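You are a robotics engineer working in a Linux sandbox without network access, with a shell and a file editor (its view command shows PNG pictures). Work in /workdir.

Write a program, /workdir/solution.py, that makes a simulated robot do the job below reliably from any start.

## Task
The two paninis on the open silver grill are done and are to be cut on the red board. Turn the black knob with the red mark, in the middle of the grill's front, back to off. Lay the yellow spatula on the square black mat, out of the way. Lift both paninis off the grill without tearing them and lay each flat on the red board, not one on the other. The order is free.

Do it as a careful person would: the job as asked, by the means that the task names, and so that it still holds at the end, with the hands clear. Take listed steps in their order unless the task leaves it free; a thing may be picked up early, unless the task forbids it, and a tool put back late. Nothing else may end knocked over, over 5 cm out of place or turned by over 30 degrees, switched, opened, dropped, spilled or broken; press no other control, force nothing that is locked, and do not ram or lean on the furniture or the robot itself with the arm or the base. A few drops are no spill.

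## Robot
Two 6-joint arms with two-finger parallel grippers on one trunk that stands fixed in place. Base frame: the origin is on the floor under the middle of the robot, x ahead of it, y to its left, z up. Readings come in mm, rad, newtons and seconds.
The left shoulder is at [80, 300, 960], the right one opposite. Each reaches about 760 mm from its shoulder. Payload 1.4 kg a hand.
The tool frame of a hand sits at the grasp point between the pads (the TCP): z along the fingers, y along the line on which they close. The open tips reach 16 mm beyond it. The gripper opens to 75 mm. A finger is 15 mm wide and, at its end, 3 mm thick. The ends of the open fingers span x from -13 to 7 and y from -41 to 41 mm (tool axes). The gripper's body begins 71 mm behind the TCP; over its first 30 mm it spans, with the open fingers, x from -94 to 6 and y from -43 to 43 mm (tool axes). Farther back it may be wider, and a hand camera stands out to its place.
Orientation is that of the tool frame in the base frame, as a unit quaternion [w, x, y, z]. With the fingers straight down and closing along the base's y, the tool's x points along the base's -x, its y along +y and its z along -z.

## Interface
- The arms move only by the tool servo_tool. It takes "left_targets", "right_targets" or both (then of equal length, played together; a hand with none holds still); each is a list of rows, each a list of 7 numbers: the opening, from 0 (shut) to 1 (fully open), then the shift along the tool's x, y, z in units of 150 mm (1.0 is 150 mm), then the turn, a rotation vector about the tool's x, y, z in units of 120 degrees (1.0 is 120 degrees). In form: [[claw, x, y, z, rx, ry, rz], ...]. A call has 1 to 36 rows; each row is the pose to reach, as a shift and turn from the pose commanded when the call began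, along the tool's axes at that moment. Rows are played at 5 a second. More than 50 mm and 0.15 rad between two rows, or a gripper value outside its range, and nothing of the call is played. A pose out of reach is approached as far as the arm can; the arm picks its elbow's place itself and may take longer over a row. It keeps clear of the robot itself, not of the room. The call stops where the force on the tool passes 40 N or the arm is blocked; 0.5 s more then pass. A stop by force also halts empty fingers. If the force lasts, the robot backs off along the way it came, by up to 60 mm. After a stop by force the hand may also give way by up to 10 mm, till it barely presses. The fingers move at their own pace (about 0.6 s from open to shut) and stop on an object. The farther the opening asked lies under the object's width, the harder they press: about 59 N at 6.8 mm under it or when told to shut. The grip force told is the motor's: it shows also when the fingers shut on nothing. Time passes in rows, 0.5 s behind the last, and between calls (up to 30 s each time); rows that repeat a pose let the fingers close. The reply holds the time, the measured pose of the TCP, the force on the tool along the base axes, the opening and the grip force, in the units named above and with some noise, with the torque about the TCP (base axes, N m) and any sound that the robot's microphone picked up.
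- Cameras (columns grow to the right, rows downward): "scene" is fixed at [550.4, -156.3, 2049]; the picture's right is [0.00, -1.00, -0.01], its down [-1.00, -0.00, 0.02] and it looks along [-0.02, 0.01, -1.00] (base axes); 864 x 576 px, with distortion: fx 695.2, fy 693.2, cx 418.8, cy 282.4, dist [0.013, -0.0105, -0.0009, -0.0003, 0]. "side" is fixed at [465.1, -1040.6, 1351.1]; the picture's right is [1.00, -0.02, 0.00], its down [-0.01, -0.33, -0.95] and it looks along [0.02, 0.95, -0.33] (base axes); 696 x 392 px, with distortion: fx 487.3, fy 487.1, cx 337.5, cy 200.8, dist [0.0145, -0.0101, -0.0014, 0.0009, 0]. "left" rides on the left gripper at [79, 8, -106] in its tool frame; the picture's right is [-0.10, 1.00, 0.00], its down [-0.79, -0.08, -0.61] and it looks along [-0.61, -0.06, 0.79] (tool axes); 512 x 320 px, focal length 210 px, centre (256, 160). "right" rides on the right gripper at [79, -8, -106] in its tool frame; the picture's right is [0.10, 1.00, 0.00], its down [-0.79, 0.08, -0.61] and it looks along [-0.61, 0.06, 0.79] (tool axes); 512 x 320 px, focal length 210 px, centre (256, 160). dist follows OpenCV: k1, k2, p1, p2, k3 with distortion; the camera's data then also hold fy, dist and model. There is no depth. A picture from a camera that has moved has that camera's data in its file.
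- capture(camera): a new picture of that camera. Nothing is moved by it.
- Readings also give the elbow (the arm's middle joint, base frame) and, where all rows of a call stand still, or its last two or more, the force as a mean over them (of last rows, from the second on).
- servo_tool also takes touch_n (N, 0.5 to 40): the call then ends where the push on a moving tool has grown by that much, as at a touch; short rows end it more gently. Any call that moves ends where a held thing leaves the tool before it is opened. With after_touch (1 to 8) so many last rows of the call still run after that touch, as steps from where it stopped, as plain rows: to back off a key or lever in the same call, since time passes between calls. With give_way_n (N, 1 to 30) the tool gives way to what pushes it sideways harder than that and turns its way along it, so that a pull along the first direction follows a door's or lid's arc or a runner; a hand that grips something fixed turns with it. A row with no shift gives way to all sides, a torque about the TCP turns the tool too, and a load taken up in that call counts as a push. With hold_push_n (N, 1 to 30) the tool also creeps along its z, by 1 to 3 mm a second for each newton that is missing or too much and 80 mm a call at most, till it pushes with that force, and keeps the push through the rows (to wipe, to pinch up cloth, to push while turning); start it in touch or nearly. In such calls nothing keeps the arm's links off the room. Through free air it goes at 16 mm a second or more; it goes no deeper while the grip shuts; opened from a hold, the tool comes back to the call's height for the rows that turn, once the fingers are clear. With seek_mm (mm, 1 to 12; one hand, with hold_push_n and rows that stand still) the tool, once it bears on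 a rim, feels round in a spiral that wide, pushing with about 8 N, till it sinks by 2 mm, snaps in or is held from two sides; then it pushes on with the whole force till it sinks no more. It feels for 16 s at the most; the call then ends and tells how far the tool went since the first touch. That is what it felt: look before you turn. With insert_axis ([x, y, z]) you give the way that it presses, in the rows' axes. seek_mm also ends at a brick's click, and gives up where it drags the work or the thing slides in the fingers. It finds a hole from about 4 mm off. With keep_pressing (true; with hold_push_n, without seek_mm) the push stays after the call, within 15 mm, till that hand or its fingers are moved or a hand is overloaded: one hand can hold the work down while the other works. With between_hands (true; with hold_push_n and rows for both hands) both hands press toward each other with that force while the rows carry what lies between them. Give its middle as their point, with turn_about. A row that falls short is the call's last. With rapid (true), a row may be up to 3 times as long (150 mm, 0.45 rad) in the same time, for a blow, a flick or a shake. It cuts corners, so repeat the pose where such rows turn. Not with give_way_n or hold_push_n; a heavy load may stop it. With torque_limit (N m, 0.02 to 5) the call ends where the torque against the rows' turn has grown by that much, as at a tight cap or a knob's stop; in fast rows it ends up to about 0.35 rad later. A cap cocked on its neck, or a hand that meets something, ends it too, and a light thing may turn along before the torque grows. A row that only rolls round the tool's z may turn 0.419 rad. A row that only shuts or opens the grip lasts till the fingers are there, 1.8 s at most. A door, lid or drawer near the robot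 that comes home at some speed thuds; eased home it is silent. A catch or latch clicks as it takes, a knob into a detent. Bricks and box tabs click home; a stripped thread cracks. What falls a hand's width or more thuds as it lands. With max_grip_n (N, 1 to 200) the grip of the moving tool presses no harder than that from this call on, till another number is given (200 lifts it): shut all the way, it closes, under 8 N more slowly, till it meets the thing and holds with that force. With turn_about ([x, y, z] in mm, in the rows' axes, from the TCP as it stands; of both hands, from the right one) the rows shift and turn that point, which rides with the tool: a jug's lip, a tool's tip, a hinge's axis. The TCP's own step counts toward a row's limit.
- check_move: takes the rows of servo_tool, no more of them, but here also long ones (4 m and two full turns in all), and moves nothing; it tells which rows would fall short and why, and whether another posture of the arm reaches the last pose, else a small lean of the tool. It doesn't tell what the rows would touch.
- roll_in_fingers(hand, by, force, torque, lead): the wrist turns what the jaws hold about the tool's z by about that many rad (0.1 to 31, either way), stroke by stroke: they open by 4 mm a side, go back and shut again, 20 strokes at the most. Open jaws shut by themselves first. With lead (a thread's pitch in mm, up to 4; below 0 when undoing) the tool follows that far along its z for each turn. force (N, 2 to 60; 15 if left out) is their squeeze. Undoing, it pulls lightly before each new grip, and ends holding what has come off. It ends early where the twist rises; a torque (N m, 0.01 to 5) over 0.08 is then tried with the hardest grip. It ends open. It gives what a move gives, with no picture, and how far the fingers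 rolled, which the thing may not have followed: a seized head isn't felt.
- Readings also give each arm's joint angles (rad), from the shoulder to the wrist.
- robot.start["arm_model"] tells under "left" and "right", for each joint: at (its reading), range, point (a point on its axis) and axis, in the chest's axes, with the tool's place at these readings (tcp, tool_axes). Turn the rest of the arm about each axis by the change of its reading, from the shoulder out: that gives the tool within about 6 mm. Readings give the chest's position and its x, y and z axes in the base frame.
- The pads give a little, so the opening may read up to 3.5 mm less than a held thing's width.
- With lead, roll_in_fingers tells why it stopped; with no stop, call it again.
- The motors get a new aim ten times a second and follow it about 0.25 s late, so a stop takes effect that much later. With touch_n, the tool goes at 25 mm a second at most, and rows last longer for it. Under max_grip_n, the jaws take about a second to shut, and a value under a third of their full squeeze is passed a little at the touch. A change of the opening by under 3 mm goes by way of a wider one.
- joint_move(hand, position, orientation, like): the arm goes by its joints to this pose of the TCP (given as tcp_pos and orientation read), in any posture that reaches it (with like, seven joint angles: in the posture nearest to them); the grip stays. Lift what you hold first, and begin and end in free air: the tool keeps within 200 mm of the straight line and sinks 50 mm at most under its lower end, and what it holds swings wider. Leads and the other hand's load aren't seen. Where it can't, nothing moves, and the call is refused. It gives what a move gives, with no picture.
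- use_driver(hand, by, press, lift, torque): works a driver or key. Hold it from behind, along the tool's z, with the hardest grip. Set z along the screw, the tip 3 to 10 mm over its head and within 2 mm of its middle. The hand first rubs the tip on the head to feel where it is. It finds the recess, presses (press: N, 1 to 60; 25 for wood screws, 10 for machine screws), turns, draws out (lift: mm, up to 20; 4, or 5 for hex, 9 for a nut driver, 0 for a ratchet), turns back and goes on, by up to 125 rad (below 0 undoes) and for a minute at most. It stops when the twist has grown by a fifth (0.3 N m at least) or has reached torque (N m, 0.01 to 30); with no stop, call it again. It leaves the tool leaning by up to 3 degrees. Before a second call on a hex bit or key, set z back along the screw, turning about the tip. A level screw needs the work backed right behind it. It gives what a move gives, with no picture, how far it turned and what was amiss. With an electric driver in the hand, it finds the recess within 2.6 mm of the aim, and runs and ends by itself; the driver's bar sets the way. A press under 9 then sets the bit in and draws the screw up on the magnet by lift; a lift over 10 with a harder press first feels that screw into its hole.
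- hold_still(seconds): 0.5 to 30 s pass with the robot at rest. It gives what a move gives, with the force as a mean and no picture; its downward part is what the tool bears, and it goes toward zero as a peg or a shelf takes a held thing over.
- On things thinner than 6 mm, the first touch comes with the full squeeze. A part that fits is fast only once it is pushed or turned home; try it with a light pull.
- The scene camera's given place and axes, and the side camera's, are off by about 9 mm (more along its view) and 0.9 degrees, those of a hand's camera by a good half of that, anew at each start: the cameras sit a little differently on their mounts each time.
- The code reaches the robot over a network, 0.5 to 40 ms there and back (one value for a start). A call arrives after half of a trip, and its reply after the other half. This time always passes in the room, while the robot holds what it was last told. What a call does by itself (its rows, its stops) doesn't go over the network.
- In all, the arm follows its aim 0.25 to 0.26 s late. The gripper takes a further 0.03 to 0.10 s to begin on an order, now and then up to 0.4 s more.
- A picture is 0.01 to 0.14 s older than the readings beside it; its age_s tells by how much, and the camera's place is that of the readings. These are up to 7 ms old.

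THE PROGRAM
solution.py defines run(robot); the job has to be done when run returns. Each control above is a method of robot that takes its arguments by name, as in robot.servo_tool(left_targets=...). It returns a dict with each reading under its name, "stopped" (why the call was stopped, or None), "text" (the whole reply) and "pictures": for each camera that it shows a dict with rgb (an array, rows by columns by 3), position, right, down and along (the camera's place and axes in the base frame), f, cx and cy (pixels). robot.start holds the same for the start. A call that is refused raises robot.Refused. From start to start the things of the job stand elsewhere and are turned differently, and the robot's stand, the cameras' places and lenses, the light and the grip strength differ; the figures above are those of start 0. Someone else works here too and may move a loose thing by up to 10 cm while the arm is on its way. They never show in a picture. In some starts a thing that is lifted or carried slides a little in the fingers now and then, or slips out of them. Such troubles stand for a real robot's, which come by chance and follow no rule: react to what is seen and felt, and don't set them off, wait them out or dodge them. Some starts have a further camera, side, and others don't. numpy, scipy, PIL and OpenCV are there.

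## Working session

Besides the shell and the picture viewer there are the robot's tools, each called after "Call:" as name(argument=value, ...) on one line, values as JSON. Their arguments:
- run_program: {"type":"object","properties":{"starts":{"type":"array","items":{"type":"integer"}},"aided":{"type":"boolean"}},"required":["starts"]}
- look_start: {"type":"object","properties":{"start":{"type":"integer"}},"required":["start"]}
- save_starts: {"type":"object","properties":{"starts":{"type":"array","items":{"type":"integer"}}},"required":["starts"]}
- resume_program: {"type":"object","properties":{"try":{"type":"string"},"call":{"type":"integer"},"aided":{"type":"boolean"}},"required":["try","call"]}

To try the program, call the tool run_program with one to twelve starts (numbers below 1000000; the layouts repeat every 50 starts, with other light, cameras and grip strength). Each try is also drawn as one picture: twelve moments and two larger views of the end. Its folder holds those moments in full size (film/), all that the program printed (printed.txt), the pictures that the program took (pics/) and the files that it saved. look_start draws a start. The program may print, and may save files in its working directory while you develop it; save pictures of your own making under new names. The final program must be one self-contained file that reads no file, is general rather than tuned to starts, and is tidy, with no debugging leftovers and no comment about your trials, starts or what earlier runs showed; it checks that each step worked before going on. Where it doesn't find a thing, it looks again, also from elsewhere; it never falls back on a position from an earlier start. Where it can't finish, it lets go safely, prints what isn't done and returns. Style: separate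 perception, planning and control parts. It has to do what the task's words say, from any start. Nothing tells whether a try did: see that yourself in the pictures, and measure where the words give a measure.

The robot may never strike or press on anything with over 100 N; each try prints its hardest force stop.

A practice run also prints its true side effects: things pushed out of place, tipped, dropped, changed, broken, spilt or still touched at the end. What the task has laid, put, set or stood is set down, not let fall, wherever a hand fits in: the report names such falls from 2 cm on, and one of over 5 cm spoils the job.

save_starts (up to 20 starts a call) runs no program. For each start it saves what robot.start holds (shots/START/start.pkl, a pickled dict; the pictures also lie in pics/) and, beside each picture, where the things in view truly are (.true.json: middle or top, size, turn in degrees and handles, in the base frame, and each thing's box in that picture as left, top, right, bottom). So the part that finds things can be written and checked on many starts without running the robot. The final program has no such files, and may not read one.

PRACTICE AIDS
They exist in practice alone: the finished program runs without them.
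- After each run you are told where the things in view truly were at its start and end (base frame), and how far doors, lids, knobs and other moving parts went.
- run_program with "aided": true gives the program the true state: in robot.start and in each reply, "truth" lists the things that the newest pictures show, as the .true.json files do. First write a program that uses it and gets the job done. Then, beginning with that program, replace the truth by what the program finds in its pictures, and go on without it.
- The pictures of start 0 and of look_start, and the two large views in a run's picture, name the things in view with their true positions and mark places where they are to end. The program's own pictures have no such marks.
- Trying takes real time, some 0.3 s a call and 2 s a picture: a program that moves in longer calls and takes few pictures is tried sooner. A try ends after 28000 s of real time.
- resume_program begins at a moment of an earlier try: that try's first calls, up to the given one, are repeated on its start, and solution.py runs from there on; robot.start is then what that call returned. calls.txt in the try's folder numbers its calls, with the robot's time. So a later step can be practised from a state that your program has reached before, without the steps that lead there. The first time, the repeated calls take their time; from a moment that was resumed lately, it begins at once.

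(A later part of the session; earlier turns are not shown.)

```bash
cd /workdir; cat src/c_hand.py
```

```text
# ======================================================================================
# Perception: the hand cameras
# ======================================================================================

def finger_rims(opening):
    return [(FINGER + [0, opening / 2, 0]) * [1, side, 1] for side in (1, -1)]


class HandCamera:
    """Takes its white from the counter and its true place from the fingers that it shows."""

    def __init__(self, picture, tool, opening):
        view = View(picture)
        grid = Grid(view, COUNTER_Z, 4.0)
        x, y = np.moveaxis(grid.points[..., :2] - tool.p[:2], -1, 0)
        near = grid.warp(view.rgb)[(np.abs(x - 170) < 70) & (np.abs(y) < 200)]
        self.white = counter_colour(near)
        view.balance(self.white)
        fingers = traced(*[resample(rim, 80) for rim in finger_rims(opening)])
        seen, share = fit_contour(view, ramp(view.light, 0.75, 0.15), fingers, tool,
                                  (4, 4, 4, 0.1, 0.1, 0.1), (16, 12, 8, 5, 3, 3))
        self.mount_shift = (tool.p - seen.p) @ view.pose.R if share > 0.4 else np.zeros(3)

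    def view(self, picture, tool, opening):
        view = View(picture, self.mount_shift).balance(self.white)
        body = np.array(list(itertools.product((6, -94), (-45, 45), (-54, -80))))
        hidden = np.zeros(view.visible.shape, np.uint8)
        for part in (*finger_rims(opening), body):
            cv2.fillConvexPoly(hidden, cv2.convexHull(view.project(tool.apply(part)).astype(np.int32)), 1)
        view.visible = 1.0 - cv2.dilate(hidden, np.ones((5, 5), np.uint8)).astype(np.float32)
        return view


def search_contour(view, image, contour, guess, spread, shifts, favoured=lambda pose: False):
    """The best fit from starts that are shifted across the view by these lengths."""
    starts = [guess.shifted(view.pose.R[:, :2] @ shift) for shift in itertools.product(shifts, shifts)]
    fits = [fit_contour(view, image, contour, start, spread, (12, 8, 5, 3)) for start in starts]
    best, _ = max(fits, key=lambda fit: fit[1] + 0.3 * favoured(fit[0]))
    return fit_contour(view, image, contour, best, spread, (5, 3, 3))


@dataclass(frozen=True)
class Knob:
    pose: Pose              # at the middle of its disc: x inward along its axis, z toward off
    angle: float            # degrees clockwise from off
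    lit: bool               # its red mark glows while the grill is on

    @property
    def off(self):
        return abs(self.angle) < 6 and not self.lit


def knob_pose(plate):
    return plate @ Pose(KNOB_OFFSET, np.column_stack([KNOB_AXIS, [0, 1, 0], np.cross(KNOB_AXIS, [0, 1, 0])]))


def panel_patch(view, image, knob, height):
    """A map as seen on a plane in front of the knob's disc, with the places left and up of it."""
    left, up = np.meshgrid(*[np.arange(-50, 50, 0.5)] * 2)
    pixels = view.project(knob.apply(np.stack([np.full_like(up, -height), left, up], axis=-1)))
    clear = cv2.erode(sample(view.visible, pixels), np.ones((9, 9), np.uint8)) > 0.9
    return sample(image, pixels), clear, left, up


def edge_direction(patch, region):
    """The main direction of a patch's edges, in degrees clockwise from up."""
    to_up, to_left = np.gradient(cv2.GaussianBlur(patch, (0, 0), 1.5))
    return np.degrees(np.angle(((to_left + 1j * to_up)[region] ** 2).sum())) / 2


def measure_knob(view, guess, shifts=(0,)):
    """The black disc near a guess, preferring one that bears a red mark; or None."""
    bearings = np.linspace(0, 2 * np.pi, 48, endpoint=False)
    rim = traced(KNOB_RADIUS * np.column_stack([0 * bearings, np.sin(bearings), np.cos(bearings)]))
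    shade = np.log(view.light + 0.05)

    def glows(pose):
        mark, _, left, up = panel_patch(view, ramp(view.redness, 0.12, 0.25), pose, KNOB_BAR_HEIGHT)
        return mark[np.hypot(left, up) < KNOB_RADIUS].sum() > 20

    pose, share = search_contour(view, ramp(shade, -0.3, -1.9), rim, guess, (12, 12, 12, 0, 0, 0), shifts, glows)
    if DEBUG: print(f"   knob share {share:.2f} {pose.p}", end=" ")
    if share < 0.5:
        return None
    patch, clear, left, up = panel_patch(view, shade, pose, 0.0)
    casing = wrap(edge_direction(patch, clear & (np.abs(up) > 29) & (np.abs(left) < 35)) - 90, 180)
    pose = pose @ Pose(np.zeros(3), turn([1, 0, 0], np.clip(casing, -8, 8)))
    patch, clear, left, up = panel_patch(view, shade, pose, 0.7 * KNOB_BAR_HEIGHT)
    angle = wrap(edge_direction(patch, clear & (np.hypot(left, up) < 10)) - 45, 180) + 45
    if DEBUG: print(f"casing {casing:.1f} angle {angle:.1f} lit {glows(pose)}")
    return Knob(pose, angle, glows(pose))


def measure_spatula(view, guess):
    pose, share = search_contour(view, view.yellow, traced(SPATULA_OUTLINE), guess,
                                 (12, 12, 5, 1, 1, 4), (-15, 0, 15))
    if DEBUG: print(f"   spatula share {share:.2f} {pose.p - guess.p} {pose.yaw - guess.yaw:.1f}")
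    return pose if share > 0.55 else None


def measure_panini(view, guess):
    solid = np.vstack([guess.outline + UP * z for z in (1.0, PANINI_THICKNESS - 1.0)])
    pose, share = search_contour(view, view.bread, silhouette(solid), guess.pose,
                                 (8, 8, 6, 2, 2, 3), (-12, 0, 12))
    if DEBUG: print(f"   panini share {share:.2f} {pose.p - guess.pose.p} {np.degrees(rotvec(pose.R @ guess.pose.R.T))}")
    return replace(guess, pose=pose) if share > 0.45 else None
```

```bash
cd /workdir; cat src/d_plan.py
```

```text
# ======================================================================================
# Planning: reach, room and routes
# ======================================================================================

class Trouble(Exception):
    """A step did not work; the job lets go, looks again and carries on."""


class Kinematics:
    """An arm: a turning base, three joints that bend in one upright plane, and a wrist."""

    JOINTS = [0, 1, 3, 4, 5, 6]

    def __init__(self, start, hand):
        model = start["arm_model"][hand]
        chest = Pose(np.array(start["chest position"], float), np.array(start["chest axes"], float).T)
        self.rest = np.array(model["at"])[self.JOINTS]
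        self.low, self.high = np.array(model["range"])[self.JOINTS].T
        self.points = chest.apply(model["point"])[self.JOINTS]
        self.axes = unit(np.array(model["axis"])[self.JOINTS]) @ chest.R.T
        self.tool = chest @ Pose(np.array(model["tcp"]), rot(rotvec(np.array(model["tool_axes"]).T)))
        self.wrist = np.r_[self.tool.local(self.points[5])[:2], self.tool.local(self.points[4])[2]]
        corners = np.vstack([self.points[1:4], self.tool.apply(self.wrist)])
        self.links = np.linalg.norm(np.diff(corners, axis=0), axis=1)
        self.shoulder = np.array([np.linalg.norm((self.points[1] - self.points[0])[:2]), self.points[1, 2]])
        self.sense = np.sign(self._angles(self.forward(self.rest + 0.01)) - self._angles(self.tool))
        self.zero = self.rest - self.sense * self._angles(self.tool)

    def _angles(self, tool):
        upper, fore, wrist = self.links
        fingers = tool.R[:, 2]
        x, y, z = tool.apply(self.wrist) - self.points[0] * [1, 1, 0]
        out, side = unit(np.array([[x, y, 0], [-y, x, 0]]))
        pitch = np.pi - np.arctan2(fingers @ out, -fingers[2])
        ahead, up = [np.hypot(x, y), z] - self.shoulder - wrist * np.array([np.sin(pitch), np.cos(pitch)])
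        bend = np.arccos(np.clip((ahead ** 2 + up ** 2 - upper ** 2 - fore ** 2) / (2 * upper * fore), -1, 1))
        lean = np.arctan2(ahead, up) - np.arctan2(fore * np.sin(bend), upper + fore * np.cos(bend))
        pin = (out * np.cos(pitch) - UP * np.sin(pitch)) @ tool.R
        return np.array([np.arctan2(y, x), lean, bend, pitch - lean - bend,
                         np.arccos(fingers @ side), np.arctan2(-pin[1], pin[0])])

    def solve(self, tool):
        return self.sense * self._angles(tool) + self.zero

    def forward(self, angles):
        tool = self.tool
        for point, axis, change in reversed(list(zip(self.points, self.axes, angles - self.rest))):
            R = rot(axis * change)
            tool = Pose(point - R @ point, R) @ tool
        return tool

    def reaches(self, tools, spare=0.0):
        """Whether the arm gets to all poses with that many mm to spare before any limit."""
        low, high = self.low + spare / 150, self.high - spare / 150
        low[2] = self.zero[2] + 2 * np.arccos(1 - (spare + 0.5) / self.links[:2].sum())
        return all(np.all(low < angles) and np.all(angles < high) for angles in map(self.solve, tools))


@dataclass(frozen=True)
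class Block:
    """An upright box with rounded corners, given by the middle of its top."""
    top: Pose
    size: tuple
    rounding: float = 0.0

    def distance(self, points):
        """Seen from above; negative inside."""
        beyond = np.abs(self.top.local(points)[:, :2]) - np.array(self.size) / 2 + self.rounding
        return (np.linalg.norm(np.maximum(beyond, 0), axis=1) + np.minimum(beyond.max(axis=1), 0)
                - self.rounding)


COUNTER = Block(Pose.flat(COUNTER_FRONT + 350, 0, COUNTER_Z, 0), (700, 3000))


def panini_block(panini):
    size = np.ptp(panini.outline, axis=0)[:2] + 4
    return Block(panini.pose.shifted(UP * PANINI_THICKNESS), tuple(size), size[1] / 2)


@dataclass(frozen=True)
class Scene:
    plate: Pose = None
    board: Pose = None
    mat: Pose = None
    spatula: Pose = None
    paninis: tuple = ()

    @property
    def surfaces(self):
        known = ((self.plate, PLATE_SIZE), (self.board, BOARD_SIZE), (self.mat, MAT_SIZE))
        return [COUNTER] + [Block(pose, size) for pose, size in known if pose]

    @property
    def obstacles(self):
        blocks = self.surfaces + [panini_block(panini) for panini in self.paninis]
        if self.plate:
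            blocks += [Block(self.plate @ Pose.flat(*top, 0), size) for top, size in GRILL_PARTS]
        if self.spatula:
            blocks += [Block(self.spatula @ Pose.flat(*top, 0), size) for top, size in SPATULA_PARTS]
        return blocks

    def support(self, points):
        """The height of the surface under each point."""
        return np.max([np.where(block.distance(points) < 0, block.top.p[2], COUNTER_Z)
                       for block in self.surfaces], axis=0)

    @property
    def complete(self):
        return all((self.plate, self.board, self.mat, self.spatula)) and len(self.paninis) == 2

    def without(self, panini):
        return replace(self, paninis=tuple(other for other in self.paninis if other is not panini))


def read_scene(scene, view):
    """Add to a scene what it lacks and this view shows."""
    scene = replace(scene, plate=scene.plate or find_plate(view), board=scene.board or find_board(view),
                    mat=scene.mat or find_mat(view))
    return replace(scene, spatula=scene.spatula or find_spatula(view, scene.support),
                   paninis=max(scene.paninis, tuple(find_paninis(view, scene.support)), key=len))


def follow_surfaces(scene, view):
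    """The same scene, unless the view shows that the board or the mat has been moved."""
    def moved(old, new):
        return old and new and (old.gap(new)[0] > 15 or abs(wrap(new.yaw - old.yaw, 90)) > 6)

    board, mat = find_board(view), find_mat(view)
    if DEBUG: print("   hover", board and (board.p - scene.board.p), mat and (mat.p - scene.mat.p))
    if moved(scene.board, board):
        carried = board @ scene.board.inverse()
        scene = replace(scene, board=board, paninis=tuple(
            replace(panini, pose=carried @ panini.pose) if panini.pose.p[2] == BOARD_Z else panini
            for panini in scene.paninis))
    return replace(scene, mat=mat) if moved(scene.mat, mat) else scene


def finger_tips(opening):
    """Shapes are spheres in tool axes: x, y, z and radius."""
    return np.array([[x, side * opening / 2, z, 2] for x, _, z in FINGER[1:3] for side in (1, -1)])


def hand_body(hand):
    flanks = np.array([[6, 48, -15, 2], [6, 62, -55, 2], [-58, 62, -62, 2], [-94, 43, -71, 2], [0, 38, -100, 6]])
    camera = [79, 8 if hand == "left" else -8, -106, 15]
    return np.vstack([flanks, flanks * [1, -1, 1, 1], camera, [40, 0, -106, 8], [-44, 0, -166, 50]])


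def rise(tool, shape, obstacles, margin):
    """How far the tool must go up for its shape to clear the obstacles; negative if it does."""
    points, reach = tool.apply(shape[:, :3]), shape[:, 3] + margin
    return max(np.where(block.distance(points) < reach, block.top.p[2] + reach - points[:, 2], -np.inf).max()
               for block in obstacles)


def plan_route(kinematics, start, goal, shape, obstacles, margin):
    """The joints' straight way between two poses, raised just enough to pass over everything."""
    first, last = kinematics.solve(start), kinematics.solve(goal)
    count = 3 + int(np.abs(last - first).max() / 0.02)
    way = [kinematics.forward(angles) for angles in np.linspace(first, last, count)]
    places = np.array([tool.p for tool in way])
    needed = places[:, 2] + [max(rise(tool, shape, obstacles, margin), 0) for tool in way]
    travelled = np.r_[0, np.cumsum(np.linalg.norm(np.diff(places[:, :2], axis=0), axis=1) + 2)]
    heights = (needed - 1.2 * np.abs(travelled[:, None] - travelled)).max(axis=1)
    route = [tool.at_height(z) for tool, z in zip(way, heights)]
    return route + [goal] if kinematics.reaches(route[2:-2]) else None


# ======================================================================================
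# Planning: grasps and places
# ======================================================================================

LOOKOUTS = [(hand, Pose(np.array([360.0, y, 1170.0]), hand_axes(0, 12)))
            for hand, y in (("right", -480), ("right", -200), ("left", 200))]


def knob_view(knob):
    """A tool pose from which the camera looks along the knob's axis."""
    R = knob.R @ hand_axes(0, 50)
    return Pose(knob.apply([-62, 0, 0]), R)


def knob_grasp(knob, angle, standoff=0.0):
    """The pads on both flanks of the bar, with the camera under the knob when it is off."""
    R = knob.R @ turn([1, 0, 0], angle) @ hand_axes(0, 90 - KNOB_SLANT)
    return Pose(knob.apply([-KNOB_TIP_GAP - standoff, 0, 0]) - R @ [-2, 0, 14], R)


@dataclass(frozen=True)
class Transfer:
    """Which hand takes the spatula, and how it holds it in the spatula's frame."""
    hand: str
    hold: Pose
    goal: Pose
    onto_mat: bool = True


def spatula_holds():
    """Across the neck, near its centre of mass; the most upright first."""
    options = itertools.product((0, 180), (0, 15, 30, 45), (0, 12, -12, 20, -20))
    for heading, tilt, lean in sorted(options, key=lambda option: 0.3 * option[1] + abs(option[2])):
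        R = hand_axes(heading, tilt, lean)
        yield Pose(SPATULA_NECK - R @ [-2, 0, 2], R)


def spatula_load(hold):
    """The shape of the held spatula, for planning its route."""
    return np.insert(hold.local(SPATULA_PROFILE[::2] * [1, 0, 0]), 3, 5, axis=1)


def spatula_view(tool):
    return tool.shifted(25 * UP - 45 * tool.R[:, 2])


def laid_spatula(scene, x, y, yaw):
    pose = Pose.flat(x, y, 0, yaw)
    return pose.at_height(scene.support(pose.apply(SPATULA_FEET)).mean())


def spatula_margin(spatula, mat):
    """How far the spatula's outline stays inside the mat."""
    return -Block(mat, MAT_SIZE).distance(spatula.apply(SPATULA_OUTLINE)).max()


def mat_places(scene):
    """Along a diagonal, where the whole spatula fits; those clear of the counter's edge first."""
    places = []
    for skew, corner in itertools.product((0, 8, -8), (45, 135, 225, 315)):
        yaw = scene.mat.yaw + corner + skew
        places.append(laid_spatula(scene, *(scene.mat.p - 12 * turn(UP, yaw)[:, 0])[:2], yaw))
    return sorted(places, key=lambda place: COUNTER.distance(place.apply(SPATULA_FEET)).max() > 0)


def relay_places(scene):
    """Places between the shoulders where one hand can leave the spatula for the other."""
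    def free(place):
        outline = place.apply(SPATULA_OUTLINE)
        feet = place.apply(SPATULA_FEET)
        return (COUNTER.distance(outline).max() < -5
                and all(np.abs(block.distance(feet)).min() > 25 for block in scene.surfaces)
                and all(panini_block(panini).distance(outline).min() > 30 for panini in scene.paninis))

    spots = sorted(itertools.product(range(420, 541, 30), range(-60, 121, 30)),
                   key=lambda spot: np.hypot(spot[0] - 480, spot[1] - 20))
    return list(filter(free, (laid_spatula(scene, x, y, yaw) for x, y in spots for yaw in range(0, 360, 20))))


def spatula_transfers(scene, arms, start, goals, spare):
    obstacles = replace(scene, spatula=None).obstacles

    def possible(hand, tool):
        return (arms[hand].reaches([tool, spatula_view(tool), tool.shifted(45 * UP)], spare)
                and rise(tool, hand_body(hand), obstacles, 10) < 0)

    for hold, hand in itertools.product(spatula_holds(), arms):
        if possible(hand, start @ hold):
            yield from (Transfer(hand, hold, goal) for goal in goals if possible(hand, goal @ hold))


def plan_spatula(scene, arms):
    """Straight to the mat if one hand reaches both; else to where the other hand can take over."""
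    def direct(start, spare):
        return next(spatula_transfers(scene, arms, start, goals, spare), None)

    goals = mat_places(scene)
    return direct(scene.spatula, 12) or next(
        (replace(transfer, onto_mat=False)
         for transfer in spatula_transfers(scene, arms, scene.spatula, relay_places(scene), 12)
         if direct(transfer.goal, 28)), None)


def spatula_place(scene, kinematics, transfer, hold):
    """The tool pose that lays the held spatula down, on the mat as it lies now."""
    goals = [transfer.goal]
    if transfer.onto_mat and spatula_margin(transfer.goal, scene.mat) < 0:
        goals = mat_places(scene) + relay_places(scene)
    return next((goal @ hold for goal in goals if kinematics.reaches([(goal @ hold).shifted(35 * UP)], 5)), None)


@dataclass(frozen=True)
class Pinch:
    """A hold on one end of a panini, which is wider in the middle than the gripper opens."""
    hand: str
    heading: float          # from the panini's length axis
    tilt: float

    def tool(self, panini, short):
        """With the TCP that far short of the middle and the fingertips just off the ground."""
        frame = panini @ Pose.flat(0, 0, 0, self.heading)
        R = hand_axes(0, self.tilt)
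        return frame @ Pose(np.array([-short, 0, PINCH_TIP_GAP - (R @ FINGER[2])[2]]), R)

    def view(self, panini):
        return self.tool(panini, 95).shifted(25 * UP)

    @property
    def load(self):
        """The shape of the held panini, whose far end droops."""
        tool = self.tool(Pose.flat(0, 0, 0, -self.heading), PINCH_SEAT)
        return np.insert(tool.local([[-40, 0, 22], [0, 25, 10], [0, -25, 10], [45, 0, -2]]), 3, 20, axis=1)


def lifted(tool):
    """Where a panini is taken from a grasp: up, and a little toward the robot."""
    return tool.shifted(PANINI_LIFT * UP - 15 * unit(tool.R[:, 2] * [1, 1, 0]))


def plan_pinch(scene, arms, panini):
    obstacles = scene.without(panini).obstacles
    options = sorted(itertools.product(range(-30, 31, 5), range(20, 76, 5), (12, 8, 4)),
                     key=lambda option: 0.07 * option[0] ** 2 + abs(option[1] - 46) - 2.5 * option[2])
    for (skew, tilt, spare), end, hand in itertools.product(options, (0, 180), arms):
        pinch = Pinch(hand, end + skew, tilt)
        way = [pinch.view(panini.pose), pinch.tool(panini.pose, 70), pinch.tool(panini.pose, PINCH_PUSH)]
        if (arms[hand].reaches(way + [lifted(way[-1])], spare)
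                and all(rise(tool, hand_body(hand), obstacles, 2 + 0.6 * spare) < 0 for tool in way)):
            return pinch
    return None


def panini_margin(panini, scene):
    """How far a panini stays inside the board and away from the other things on it."""
    footprint = panini.footprint
    others = [block for block in scene.without(panini).obstacles if block.top.p[2] > BOARD_Z]
    return min([-Block(scene.board, BOARD_SIZE).distance(footprint).max()]
               + [block.distance(footprint).min() for block in others])


def unserved(scene):
    """The paninis that do not yet lie free on the board, nearest first."""
    return sorted((panini for panini in scene.paninis if panini_margin(panini, scene) < -3),
                  key=lambda panini: panini.pose.gap(scene.board)[0])


def plan_serving(scene, kinematics, panini, pinch):
    """Where on the board the held panini goes, and with which tilt of the hand.

    The first takes the far half, so that the second is not carried over it.
    """
    obstacles, board = scene.obstacles, Block(scene.board, BOARD_SIZE)
    empty = all(board.distance(other.footprint).min() > 0 for other in scene.paninis)
    wish = scene.board.p + (np.array([65, 20, 0]) if empty else np.array([-75, -15, 0]))
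    spots = scene.board.apply(list(itertools.product(range(-130, 131, 10), range(-70, 71, 10), [0])))

    def cost(place):
        margin = panini_margin(replace(panini, pose=place), scene)
        awkward = 0.1 * np.linalg.norm(place.p - wish) + 0.1 * abs(wrap(place.yaw + pinch.heading + 30))
        return awkward - min(margin, 40) if margin > 8 else np.inf

    places = [Pose.flat(*spot, heading - pinch.heading) for spot in spots[::2] for heading in range(-60, 61, 15)]
    for price, place in sorted(zip(map(cost, places), places), key=lambda pair: pair[0]):
        if price == np.inf:
            break
        for tilt in sorted(range(25, 61, 5), key=lambda tilt: abs(tilt - pinch.tilt - 1))[:5]:
            tool = replace(pinch, tilt=tilt).tool(place, PINCH_SEAT)
            if (kinematics.reaches([tool, tool.shifted(60 * UP)], 15)
                    and rise(tool, hand_body(pinch.hand), obstacles, 12) < 0):
                return tool
    return None
```

```bash
cd /workdir; cat src/e_arm.py src/f_job.py
```

```text
# ======================================================================================
# Control: one arm
# ======================================================================================

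FAST, CAREFUL, SLOW = 1.0, 0.55, 0.2        # shares of the longest step that a row may take
NO_TRIM = Pose(np.zeros(3), np.eye(3))


def paced(way, speed):
    """Rows along a list of poses that start and end gently."""
    gaps = np.array([a.gap(b) for a, b in zip(way, way[1:])])
    effort = np.r_[0, np.cumsum((gaps / [47.0, 8.0]).max(axis=1) / speed + 1e-6)]
    t = np.linspace(0, 1, int(1.4 * effort[-1]) + 2)[1:]
    marks = np.interp((t - 0.4 * np.sin(2 * np.pi * t) / (2 * np.pi)) * effort[-1], effort, range(len(way)))
    legs = np.minimum(marks.astype(int), len(way) - 2)
    return [way[leg].toward(way[leg + 1], mark - leg) for leg, mark in zip(legs, marks)]


class Arm:
    """Moves a hand to poses as they are read, making up for the friction of its soft joints."""

    def __init__(self, robot, hand):
        self.robot, self.hand, self.reply = robot, hand, robot.start
        self.kinematics = Kinematics(robot.start, hand)
        self.camera = HandCamera(robot.start["pictures"][hand], self.pose, self.width)
        side = 1 if hand == "left" else -1
        self.home = Pose(np.array([270.0, side * 500.0, 1060.0]), hand_axes(side * 20, 15))
        self.opening = MAX_OPENING
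        self.taken_at = None            # where the hand took what it holds
        self.target = self.pose         # where the hand should be
        self.command = self.pose        # what the robot was last told
        self.trim = NO_TRIM             # from the one to the other

    @property
    def pose(self):
        w, x, y, z = self.reply[f"{self.hand}_orientation"]
        return Pose(np.array(self.reply[f"{self.hand}_tcp_pos"], float),
                    Rotation.from_quat([x, y, z, w]).as_matrix())

    @property
    def width(self):
        return self.reply[f"{self.hand}_gripper_width"]

    def _play(self, poses, **options):
        for first in range(0, len(poses), 36):
            part = poses[first:first + 36]
            commands = [Pose(pose.p + self.trim.p, self.trim.R @ pose.R) for pose in part]
            steps = [self.command.inverse() @ command for command in commands]
            rows = [np.r_[self.opening / MAX_OPENING, step.p / 150, rotvec(step.R) / np.radians(120)].tolist()
                    for step in steps]
            try:
                self.reply = self.robot.servo_tool(**{f"{self.hand}_targets": rows}, **options)
            except self.robot.Refused as refusal:
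                raise Trouble(f"a move was refused: {refusal}") from refusal
            self.command, self.target = commands[-1], part[-1]
            if DEBUG: self.report(len(rows))
            self._check_arrival()

    def _check_arrival(self):
        distance, angle = self.pose.gap(self.target)
        lost = distance > 35 or angle > 12
        if self.reply["stopped"] or lost or "out of reach" in self.reply["text"]:
            self.command, self.trim = self.pose, NO_TRIM
        if self.reply["stopped"] or lost:
            self.target = self.pose
            raise Trouble(self.reply["stopped"] or f"the {self.hand} hand fell short of its aim")

    def follow(self, *legs, speed=CAREFUL):
        """Each leg is a list of poses; the hand slows down between legs."""
        rows, start = [], self.target
        for leg in legs:
            rows += paced([start] + leg, speed)
            start = leg[-1]
        self._play(rows)

    def move(self, *goals, speed=CAREFUL):
        self.follow(*[[goal] for goal in goals], speed=speed)

    def travel(self, goal, obstacles, load=None):
        """Go to a pose over the obstacles; load is the shape of what is held."""
        shape = np.vstack([hand_body(self.hand), finger_tips(MAX_OPENING)] + ([] if load is None else [load]))
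        margins = (25, 12) if load is None else (15, 5)
        routes = (plan_route(self.kinematics, self.target, goal, shape, obstacles, margin) for margin in margins)
        route = next(filter(None, routes), None)
        if route is None:
            raise Trouble(f"the {self.hand} arm finds no free way")
        self.target, self.trim = self.command, NO_TRIM
        self.follow(route, speed=FAST if load is None else CAREFUL)

    def settle(self, tolerance, rounds=3):
        """Shift the command until the reading matches the target."""
        for _ in range(rounds):
            distance, angle = self.pose.gap(self.target)
            if distance < tolerance and angle < tolerance:
                return
            shift = np.clip(self.target.p - self.pose.p, -12, 12)
            spin = np.clip(rotvec(self.target.R @ self.pose.R.T), -0.05, 0.05)
            self.trim = Pose(np.clip(self.trim.p + shift, -22, 22), rot(spin) @ self.trim.R)
            self._play([self.target])

    def shut(self, force):
        """Close the fingers with that force; returns how wide the held thing is."""
        self.opening = 0.0
        for _ in range(3):
            with suppress(Trouble):
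                self._play([self.target] * 2, max_grip_n=force)
                if self.reply[f"{self.hand}_grasp_force"] > 0.5 * force:
                    break
        self.taken_at = self.pose
        return self.width

    def open(self, opening=MAX_OPENING):
        self.opening, self.taken_at = opening, None
        self._play([self.target])

    def look(self):
        picture = self.robot.capture(camera=self.hand)["pictures"][self.hand]
        return self.camera.view(picture, self.pose, self.width)


# ======================================================================================
# Control: the job
# ======================================================================================

def need(found, complaint):
    if found is None:
        raise Trouble(complaint)
    return found


class Job:
    ATTEMPTS = {"knob": 4, "spatula": 8, "paninis": 9}

    def __init__(self, robot):
        self.robot = robot
        self.arms = {hand: Arm(robot, hand) for hand in ("right", "left")}
        self.reach = {hand: arm.kinematics for hand, arm in self.arms.items()}
        self.advance = overhead_advance(overhead_view(robot.start["pictures"]["scene"]))
        self.drift = np.zeros(3)        # the overhead camera's error, as measured at the knob
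        self.scene = read_scene(Scene(), self.overhead(robot.start))
        self.knob = None

    def work(self):
        steps = {"knob": self.switch_off, "spatula": self.move_spatula, "paninis": self.serve_panini}
        attempts = Counter()
        if not self.scene.complete:
            self.survey()
        while todo := [name for name in self.left_to_do() if attempts[name] < self.ATTEMPTS[name]]:
            attempts[todo[0]] += 1
            try:
                steps[todo[0]]()
            except Trouble as trouble:
                print(f"{todo[0]}: {trouble}")
                self.let_go()
            self.survey()
        for complaint in self.left_to_do().values():
            print(f"Not done: {complaint}.")

    def left_to_do(self):
        scene, todo = self.scene, {}
        if not (self.knob and self.knob.off):
            todo["knob"] = "the knob is not at off"
        if not (scene.spatula and scene.mat and spatula_margin(scene.spatula, scene.mat) > -12):
            todo["spatula"] = "the spatula is not on the mat"
        if not scene.board or len(scene.paninis) < 2 or unserved(scene):
            todo["paninis"] = "the paninis are not both on the board"
        return todo

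    # Looking and keeping safe ----------------------------------------------------------

    def overhead(self, reply=None):
        reply = reply or self.robot.capture(camera="scene")
        view = overhead_view(reply["pictures"]["scene"], self.advance)
        view.pose = view.pose.shifted(self.drift)
        return view

    def views(self):
        """The counter from overhead; then again, and from each raised hand."""
        yield self.overhead()
        yield self.overhead()
        for hand, lookout in LOOKOUTS:
            with suppress(Trouble):
                self.arms[hand].travel(lookout, self.scene.obstacles)
                yield self.arms[hand].look()
            self.park()

    def survey(self):
        self.park()
        scene = Scene()
        for view in self.views():
            scene = read_scene(scene, view)
            if scene.complete:
                break
        self.scene = replace(scene, plate=scene.plate or self.scene.plate)
        self.park()
        if DEBUG: self.tell()

    def park(self):
        for arm in self.arms.values():
            for _ in range(3):
                if arm.target.gap(arm.home)[0] < 30:
                    break
                try:
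                    arm.travel(arm.home, self.scene.obstacles)
                except Trouble:
                    self.withdraw(arm)

    @staticmethod
    def withdraw(arm):
        with suppress(Trouble):
            arm.move(arm.target.shifted(20 * UP - 35 * arm.target.R[:, 2]))

    def let_go(self):
        """After a failed step: put back what is still held, open the hands and draw them away."""
        for arm in self.arms.values():
            if arm.taken_at and arm.width > 8:
                with suppress(Trouble):
                    if arm.target.gap(arm.taken_at)[0] > 60:
                        z = max(arm.taken_at.p[2] + PANINI_LIFT, arm.target.p[2])
                        arm.move(arm.target.at_height(z), arm.taken_at.at_height(z))
                    arm.move(arm.taken_at, speed=SLOW)
            if arm.target.gap(arm.home)[0] > 30:
                with suppress(Trouble):
                    arm.open(KNOB_OPENING if arm.width < 13 else MAX_OPENING)
                self.withdraw(arm)
            arm.opening = MAX_OPENING

    # The knob --------------------------------------------------------------------------

    def find_knob(self, arm):
        """Look at the grill's front, from other places too if need be."""
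        guess = self.knob.pose if self.knob else knob_pose(need(self.scene.plate, "the grill is not in sight"))
        for shift in ([0, 0, 0], [-40, 20, 10], [-40, -20, 10]):
            arm.travel(knob_view(guess).shifted(shift), self.scene.obstacles)
            knob = measure_knob(arm.look(), guess, (0,) if self.knob else (-30, -15, 0, 15, 30))
            if knob and (knob.lit or self.knob):
                if not self.knob:
                    self.drift = (knob.pose.p - guess.p) * [1, 1, 0]
                self.knob = knob
                return knob
        raise Trouble("the knob with the red mark is not in sight")

    def switch_off(self):
        arm = self.arms["right"]
        knob = self.find_knob(arm)
        if knob.off:
            return
        arm.opening = 50.0
        arm.travel(knob_grasp(knob.pose, knob.angle, 25), [COUNTER])
        arm.settle(2.5)
        knob = need(measure_knob(arm.look(), knob.pose), "the knob is not between the fingers")
        arm.opening = KNOB_OPENING
        arm.move(knob_grasp(knob.pose, knob.angle, 18), knob_grasp(knob.pose, knob.angle), speed=SLOW)
        arm.settle(2.5, rounds=2)
        if DEBUG: arm.look()
        if not 4 < arm.shut(KNOB_GRIP) < 13:
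            raise Trouble("the fingers missed the knob's bar")
        arm.follow([knob_grasp(knob.pose, angle) for angle in np.linspace(knob.angle, -1.0, 20)])
        arm.open(KNOB_OPENING)
        arm.move(knob_grasp(knob.pose, 0, 30))
        arm.opening = MAX_OPENING
        if not self.find_knob(arm).off:
            raise Trouble(f"the knob stands at {self.knob.angle:.0f} degrees")

    # Carrying --------------------------------------------------------------------------

    def carry(self, arm, load, choose_place, lift):
        """Bring the load over its place; choose anew if the board or the mat has been moved."""
        for _ in range(3):
            place = need(choose_place(self.scene), "there is no place to lay it")
            arm.travel(place.shifted(lift * UP), self.scene.obstacles, load)
            before = self.scene
            self.scene = follow_surfaces(before, self.overhead())
            if self.scene is before:
                arm.settle(4, rounds=2)
                return place
        raise Trouble("its place keeps moving")

    # The spatula -----------------------------------------------------------------------

    def move_spatula(self):
        spatula = need(self.scene.spatula, "the spatula is not in sight")
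        need(self.scene.mat, "the mat is not in sight")
        transfer = need(plan_spatula(self.scene, self.reach), "no hand can take it to the mat")
        arm, hold = self.arms[transfer.hand], transfer.hold
        arm.travel(spatula_view(spatula @ hold), self.scene.obstacles)
        seen = need(measure_spatula(arm.look(), spatula), "it is not where it was")
        grasp = Pose.flat(*seen.p, seen.yaw) @ hold
        arm.opening = SPATULA_OPENING
        arm.move(grasp.shifted(30 * UP), grasp)
        arm.settle(4, rounds=2)
        if DEBUG: arm.look()
        if not 12 < arm.shut(SPATULA_GRIP) < 32:
            raise Trouble("the fingers missed its neck")
        hold = hold.at_height(arm.pose.p[2] - spatula.p[2])
        arm.move(grasp.shifted(30 * UP), speed=SLOW)
        self.scene = replace(self.scene, spatula=None)
        place = self.carry(arm, spatula_load(hold), lambda scene: spatula_place(scene, arm.kinematics, transfer, hold), 30)
        arm.move(place.shifted(-10 * UP), speed=SLOW)
        arm.open(SPATULA_OPENING)
        arm.move(place.shifted(45 * UP))
        arm.opening = MAX_OPENING
        self.scene = replace(self.scene, spatula=place @ hold.inverse())

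    # The paninis -----------------------------------------------------------------------

    def serve_panini(self):
        need(self.scene.board, "the board is not in sight")
        pinches = ((panini, plan_pinch(self.scene, self.reach, panini)) for panini in unserved(self.scene))
        panini, pinch = need(next((pair for pair in pinches if pair[1]), None), "none is in sight and in reach")
        if DEBUG: print("PINCH", pinch, panini.pose.p, panini.pose.yaw)
        arm = self.arms[pinch.hand]
        self.pinch_panini(arm, panini, pinch)
        height = arm.pose.p[2] - pinch.tool(panini.pose, 0).p[2]
        arm.move(lifted(arm.target), speed=SLOW)
        if DEBUG: arm.look()
        self.scene = self.scene.without(panini)
        place = self.carry(arm, pinch.load, lambda scene: plan_serving(scene, arm.kinematics, panini, pinch), PANINI_LIFT)
        if DEBUG: arm.look()
        place = place.shifted(height * UP)
        arm.move(place.shifted(-6 * UP), speed=SLOW)
        if DEBUG: arm.look()
        arm.open()
        back = -unit(place.R[:, 2] * [1, 1, 0])
        arm.move(place.shifted(15 * UP + 25 * back), place.shifted(65 * UP + 40 * back))

    def pinch_panini(self, arm, panini, pinch):
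        """Slide the open fingers along its sides until it fills them, and squeeze it lightly."""
        def measured(guess):
            seen = need(measure_panini(arm.look(), replace(panini, pose=guess)), "it is not where it was")
            return Pose.flat(*seen.pose.p, panini.pose.yaw)

        arm.travel(pinch.view(panini.pose), self.scene.obstacles)
        lying = measured(panini.pose)
        arm.move(pinch.tool(lying, 78))
        arm.settle(3, rounds=2)
        lying = measured(lying)
        arm.move(pinch.tool(lying, 62), speed=SLOW)
        arm.settle(2.5, rounds=1)
        for short in (PINCH_PUSH, PINCH_PUSH - 10):
            arm.move(pinch.tool(lying, short), speed=SLOW)
            arm.settle(4, rounds=1)
            if DEBUG: arm.look()
            if 48 < arm.shut(PANINI_GRIP) < 72:
                return
            arm.open()
        raise Trouble("the fingers found no good hold on it")


def run(robot):
    Job(robot).work()
```

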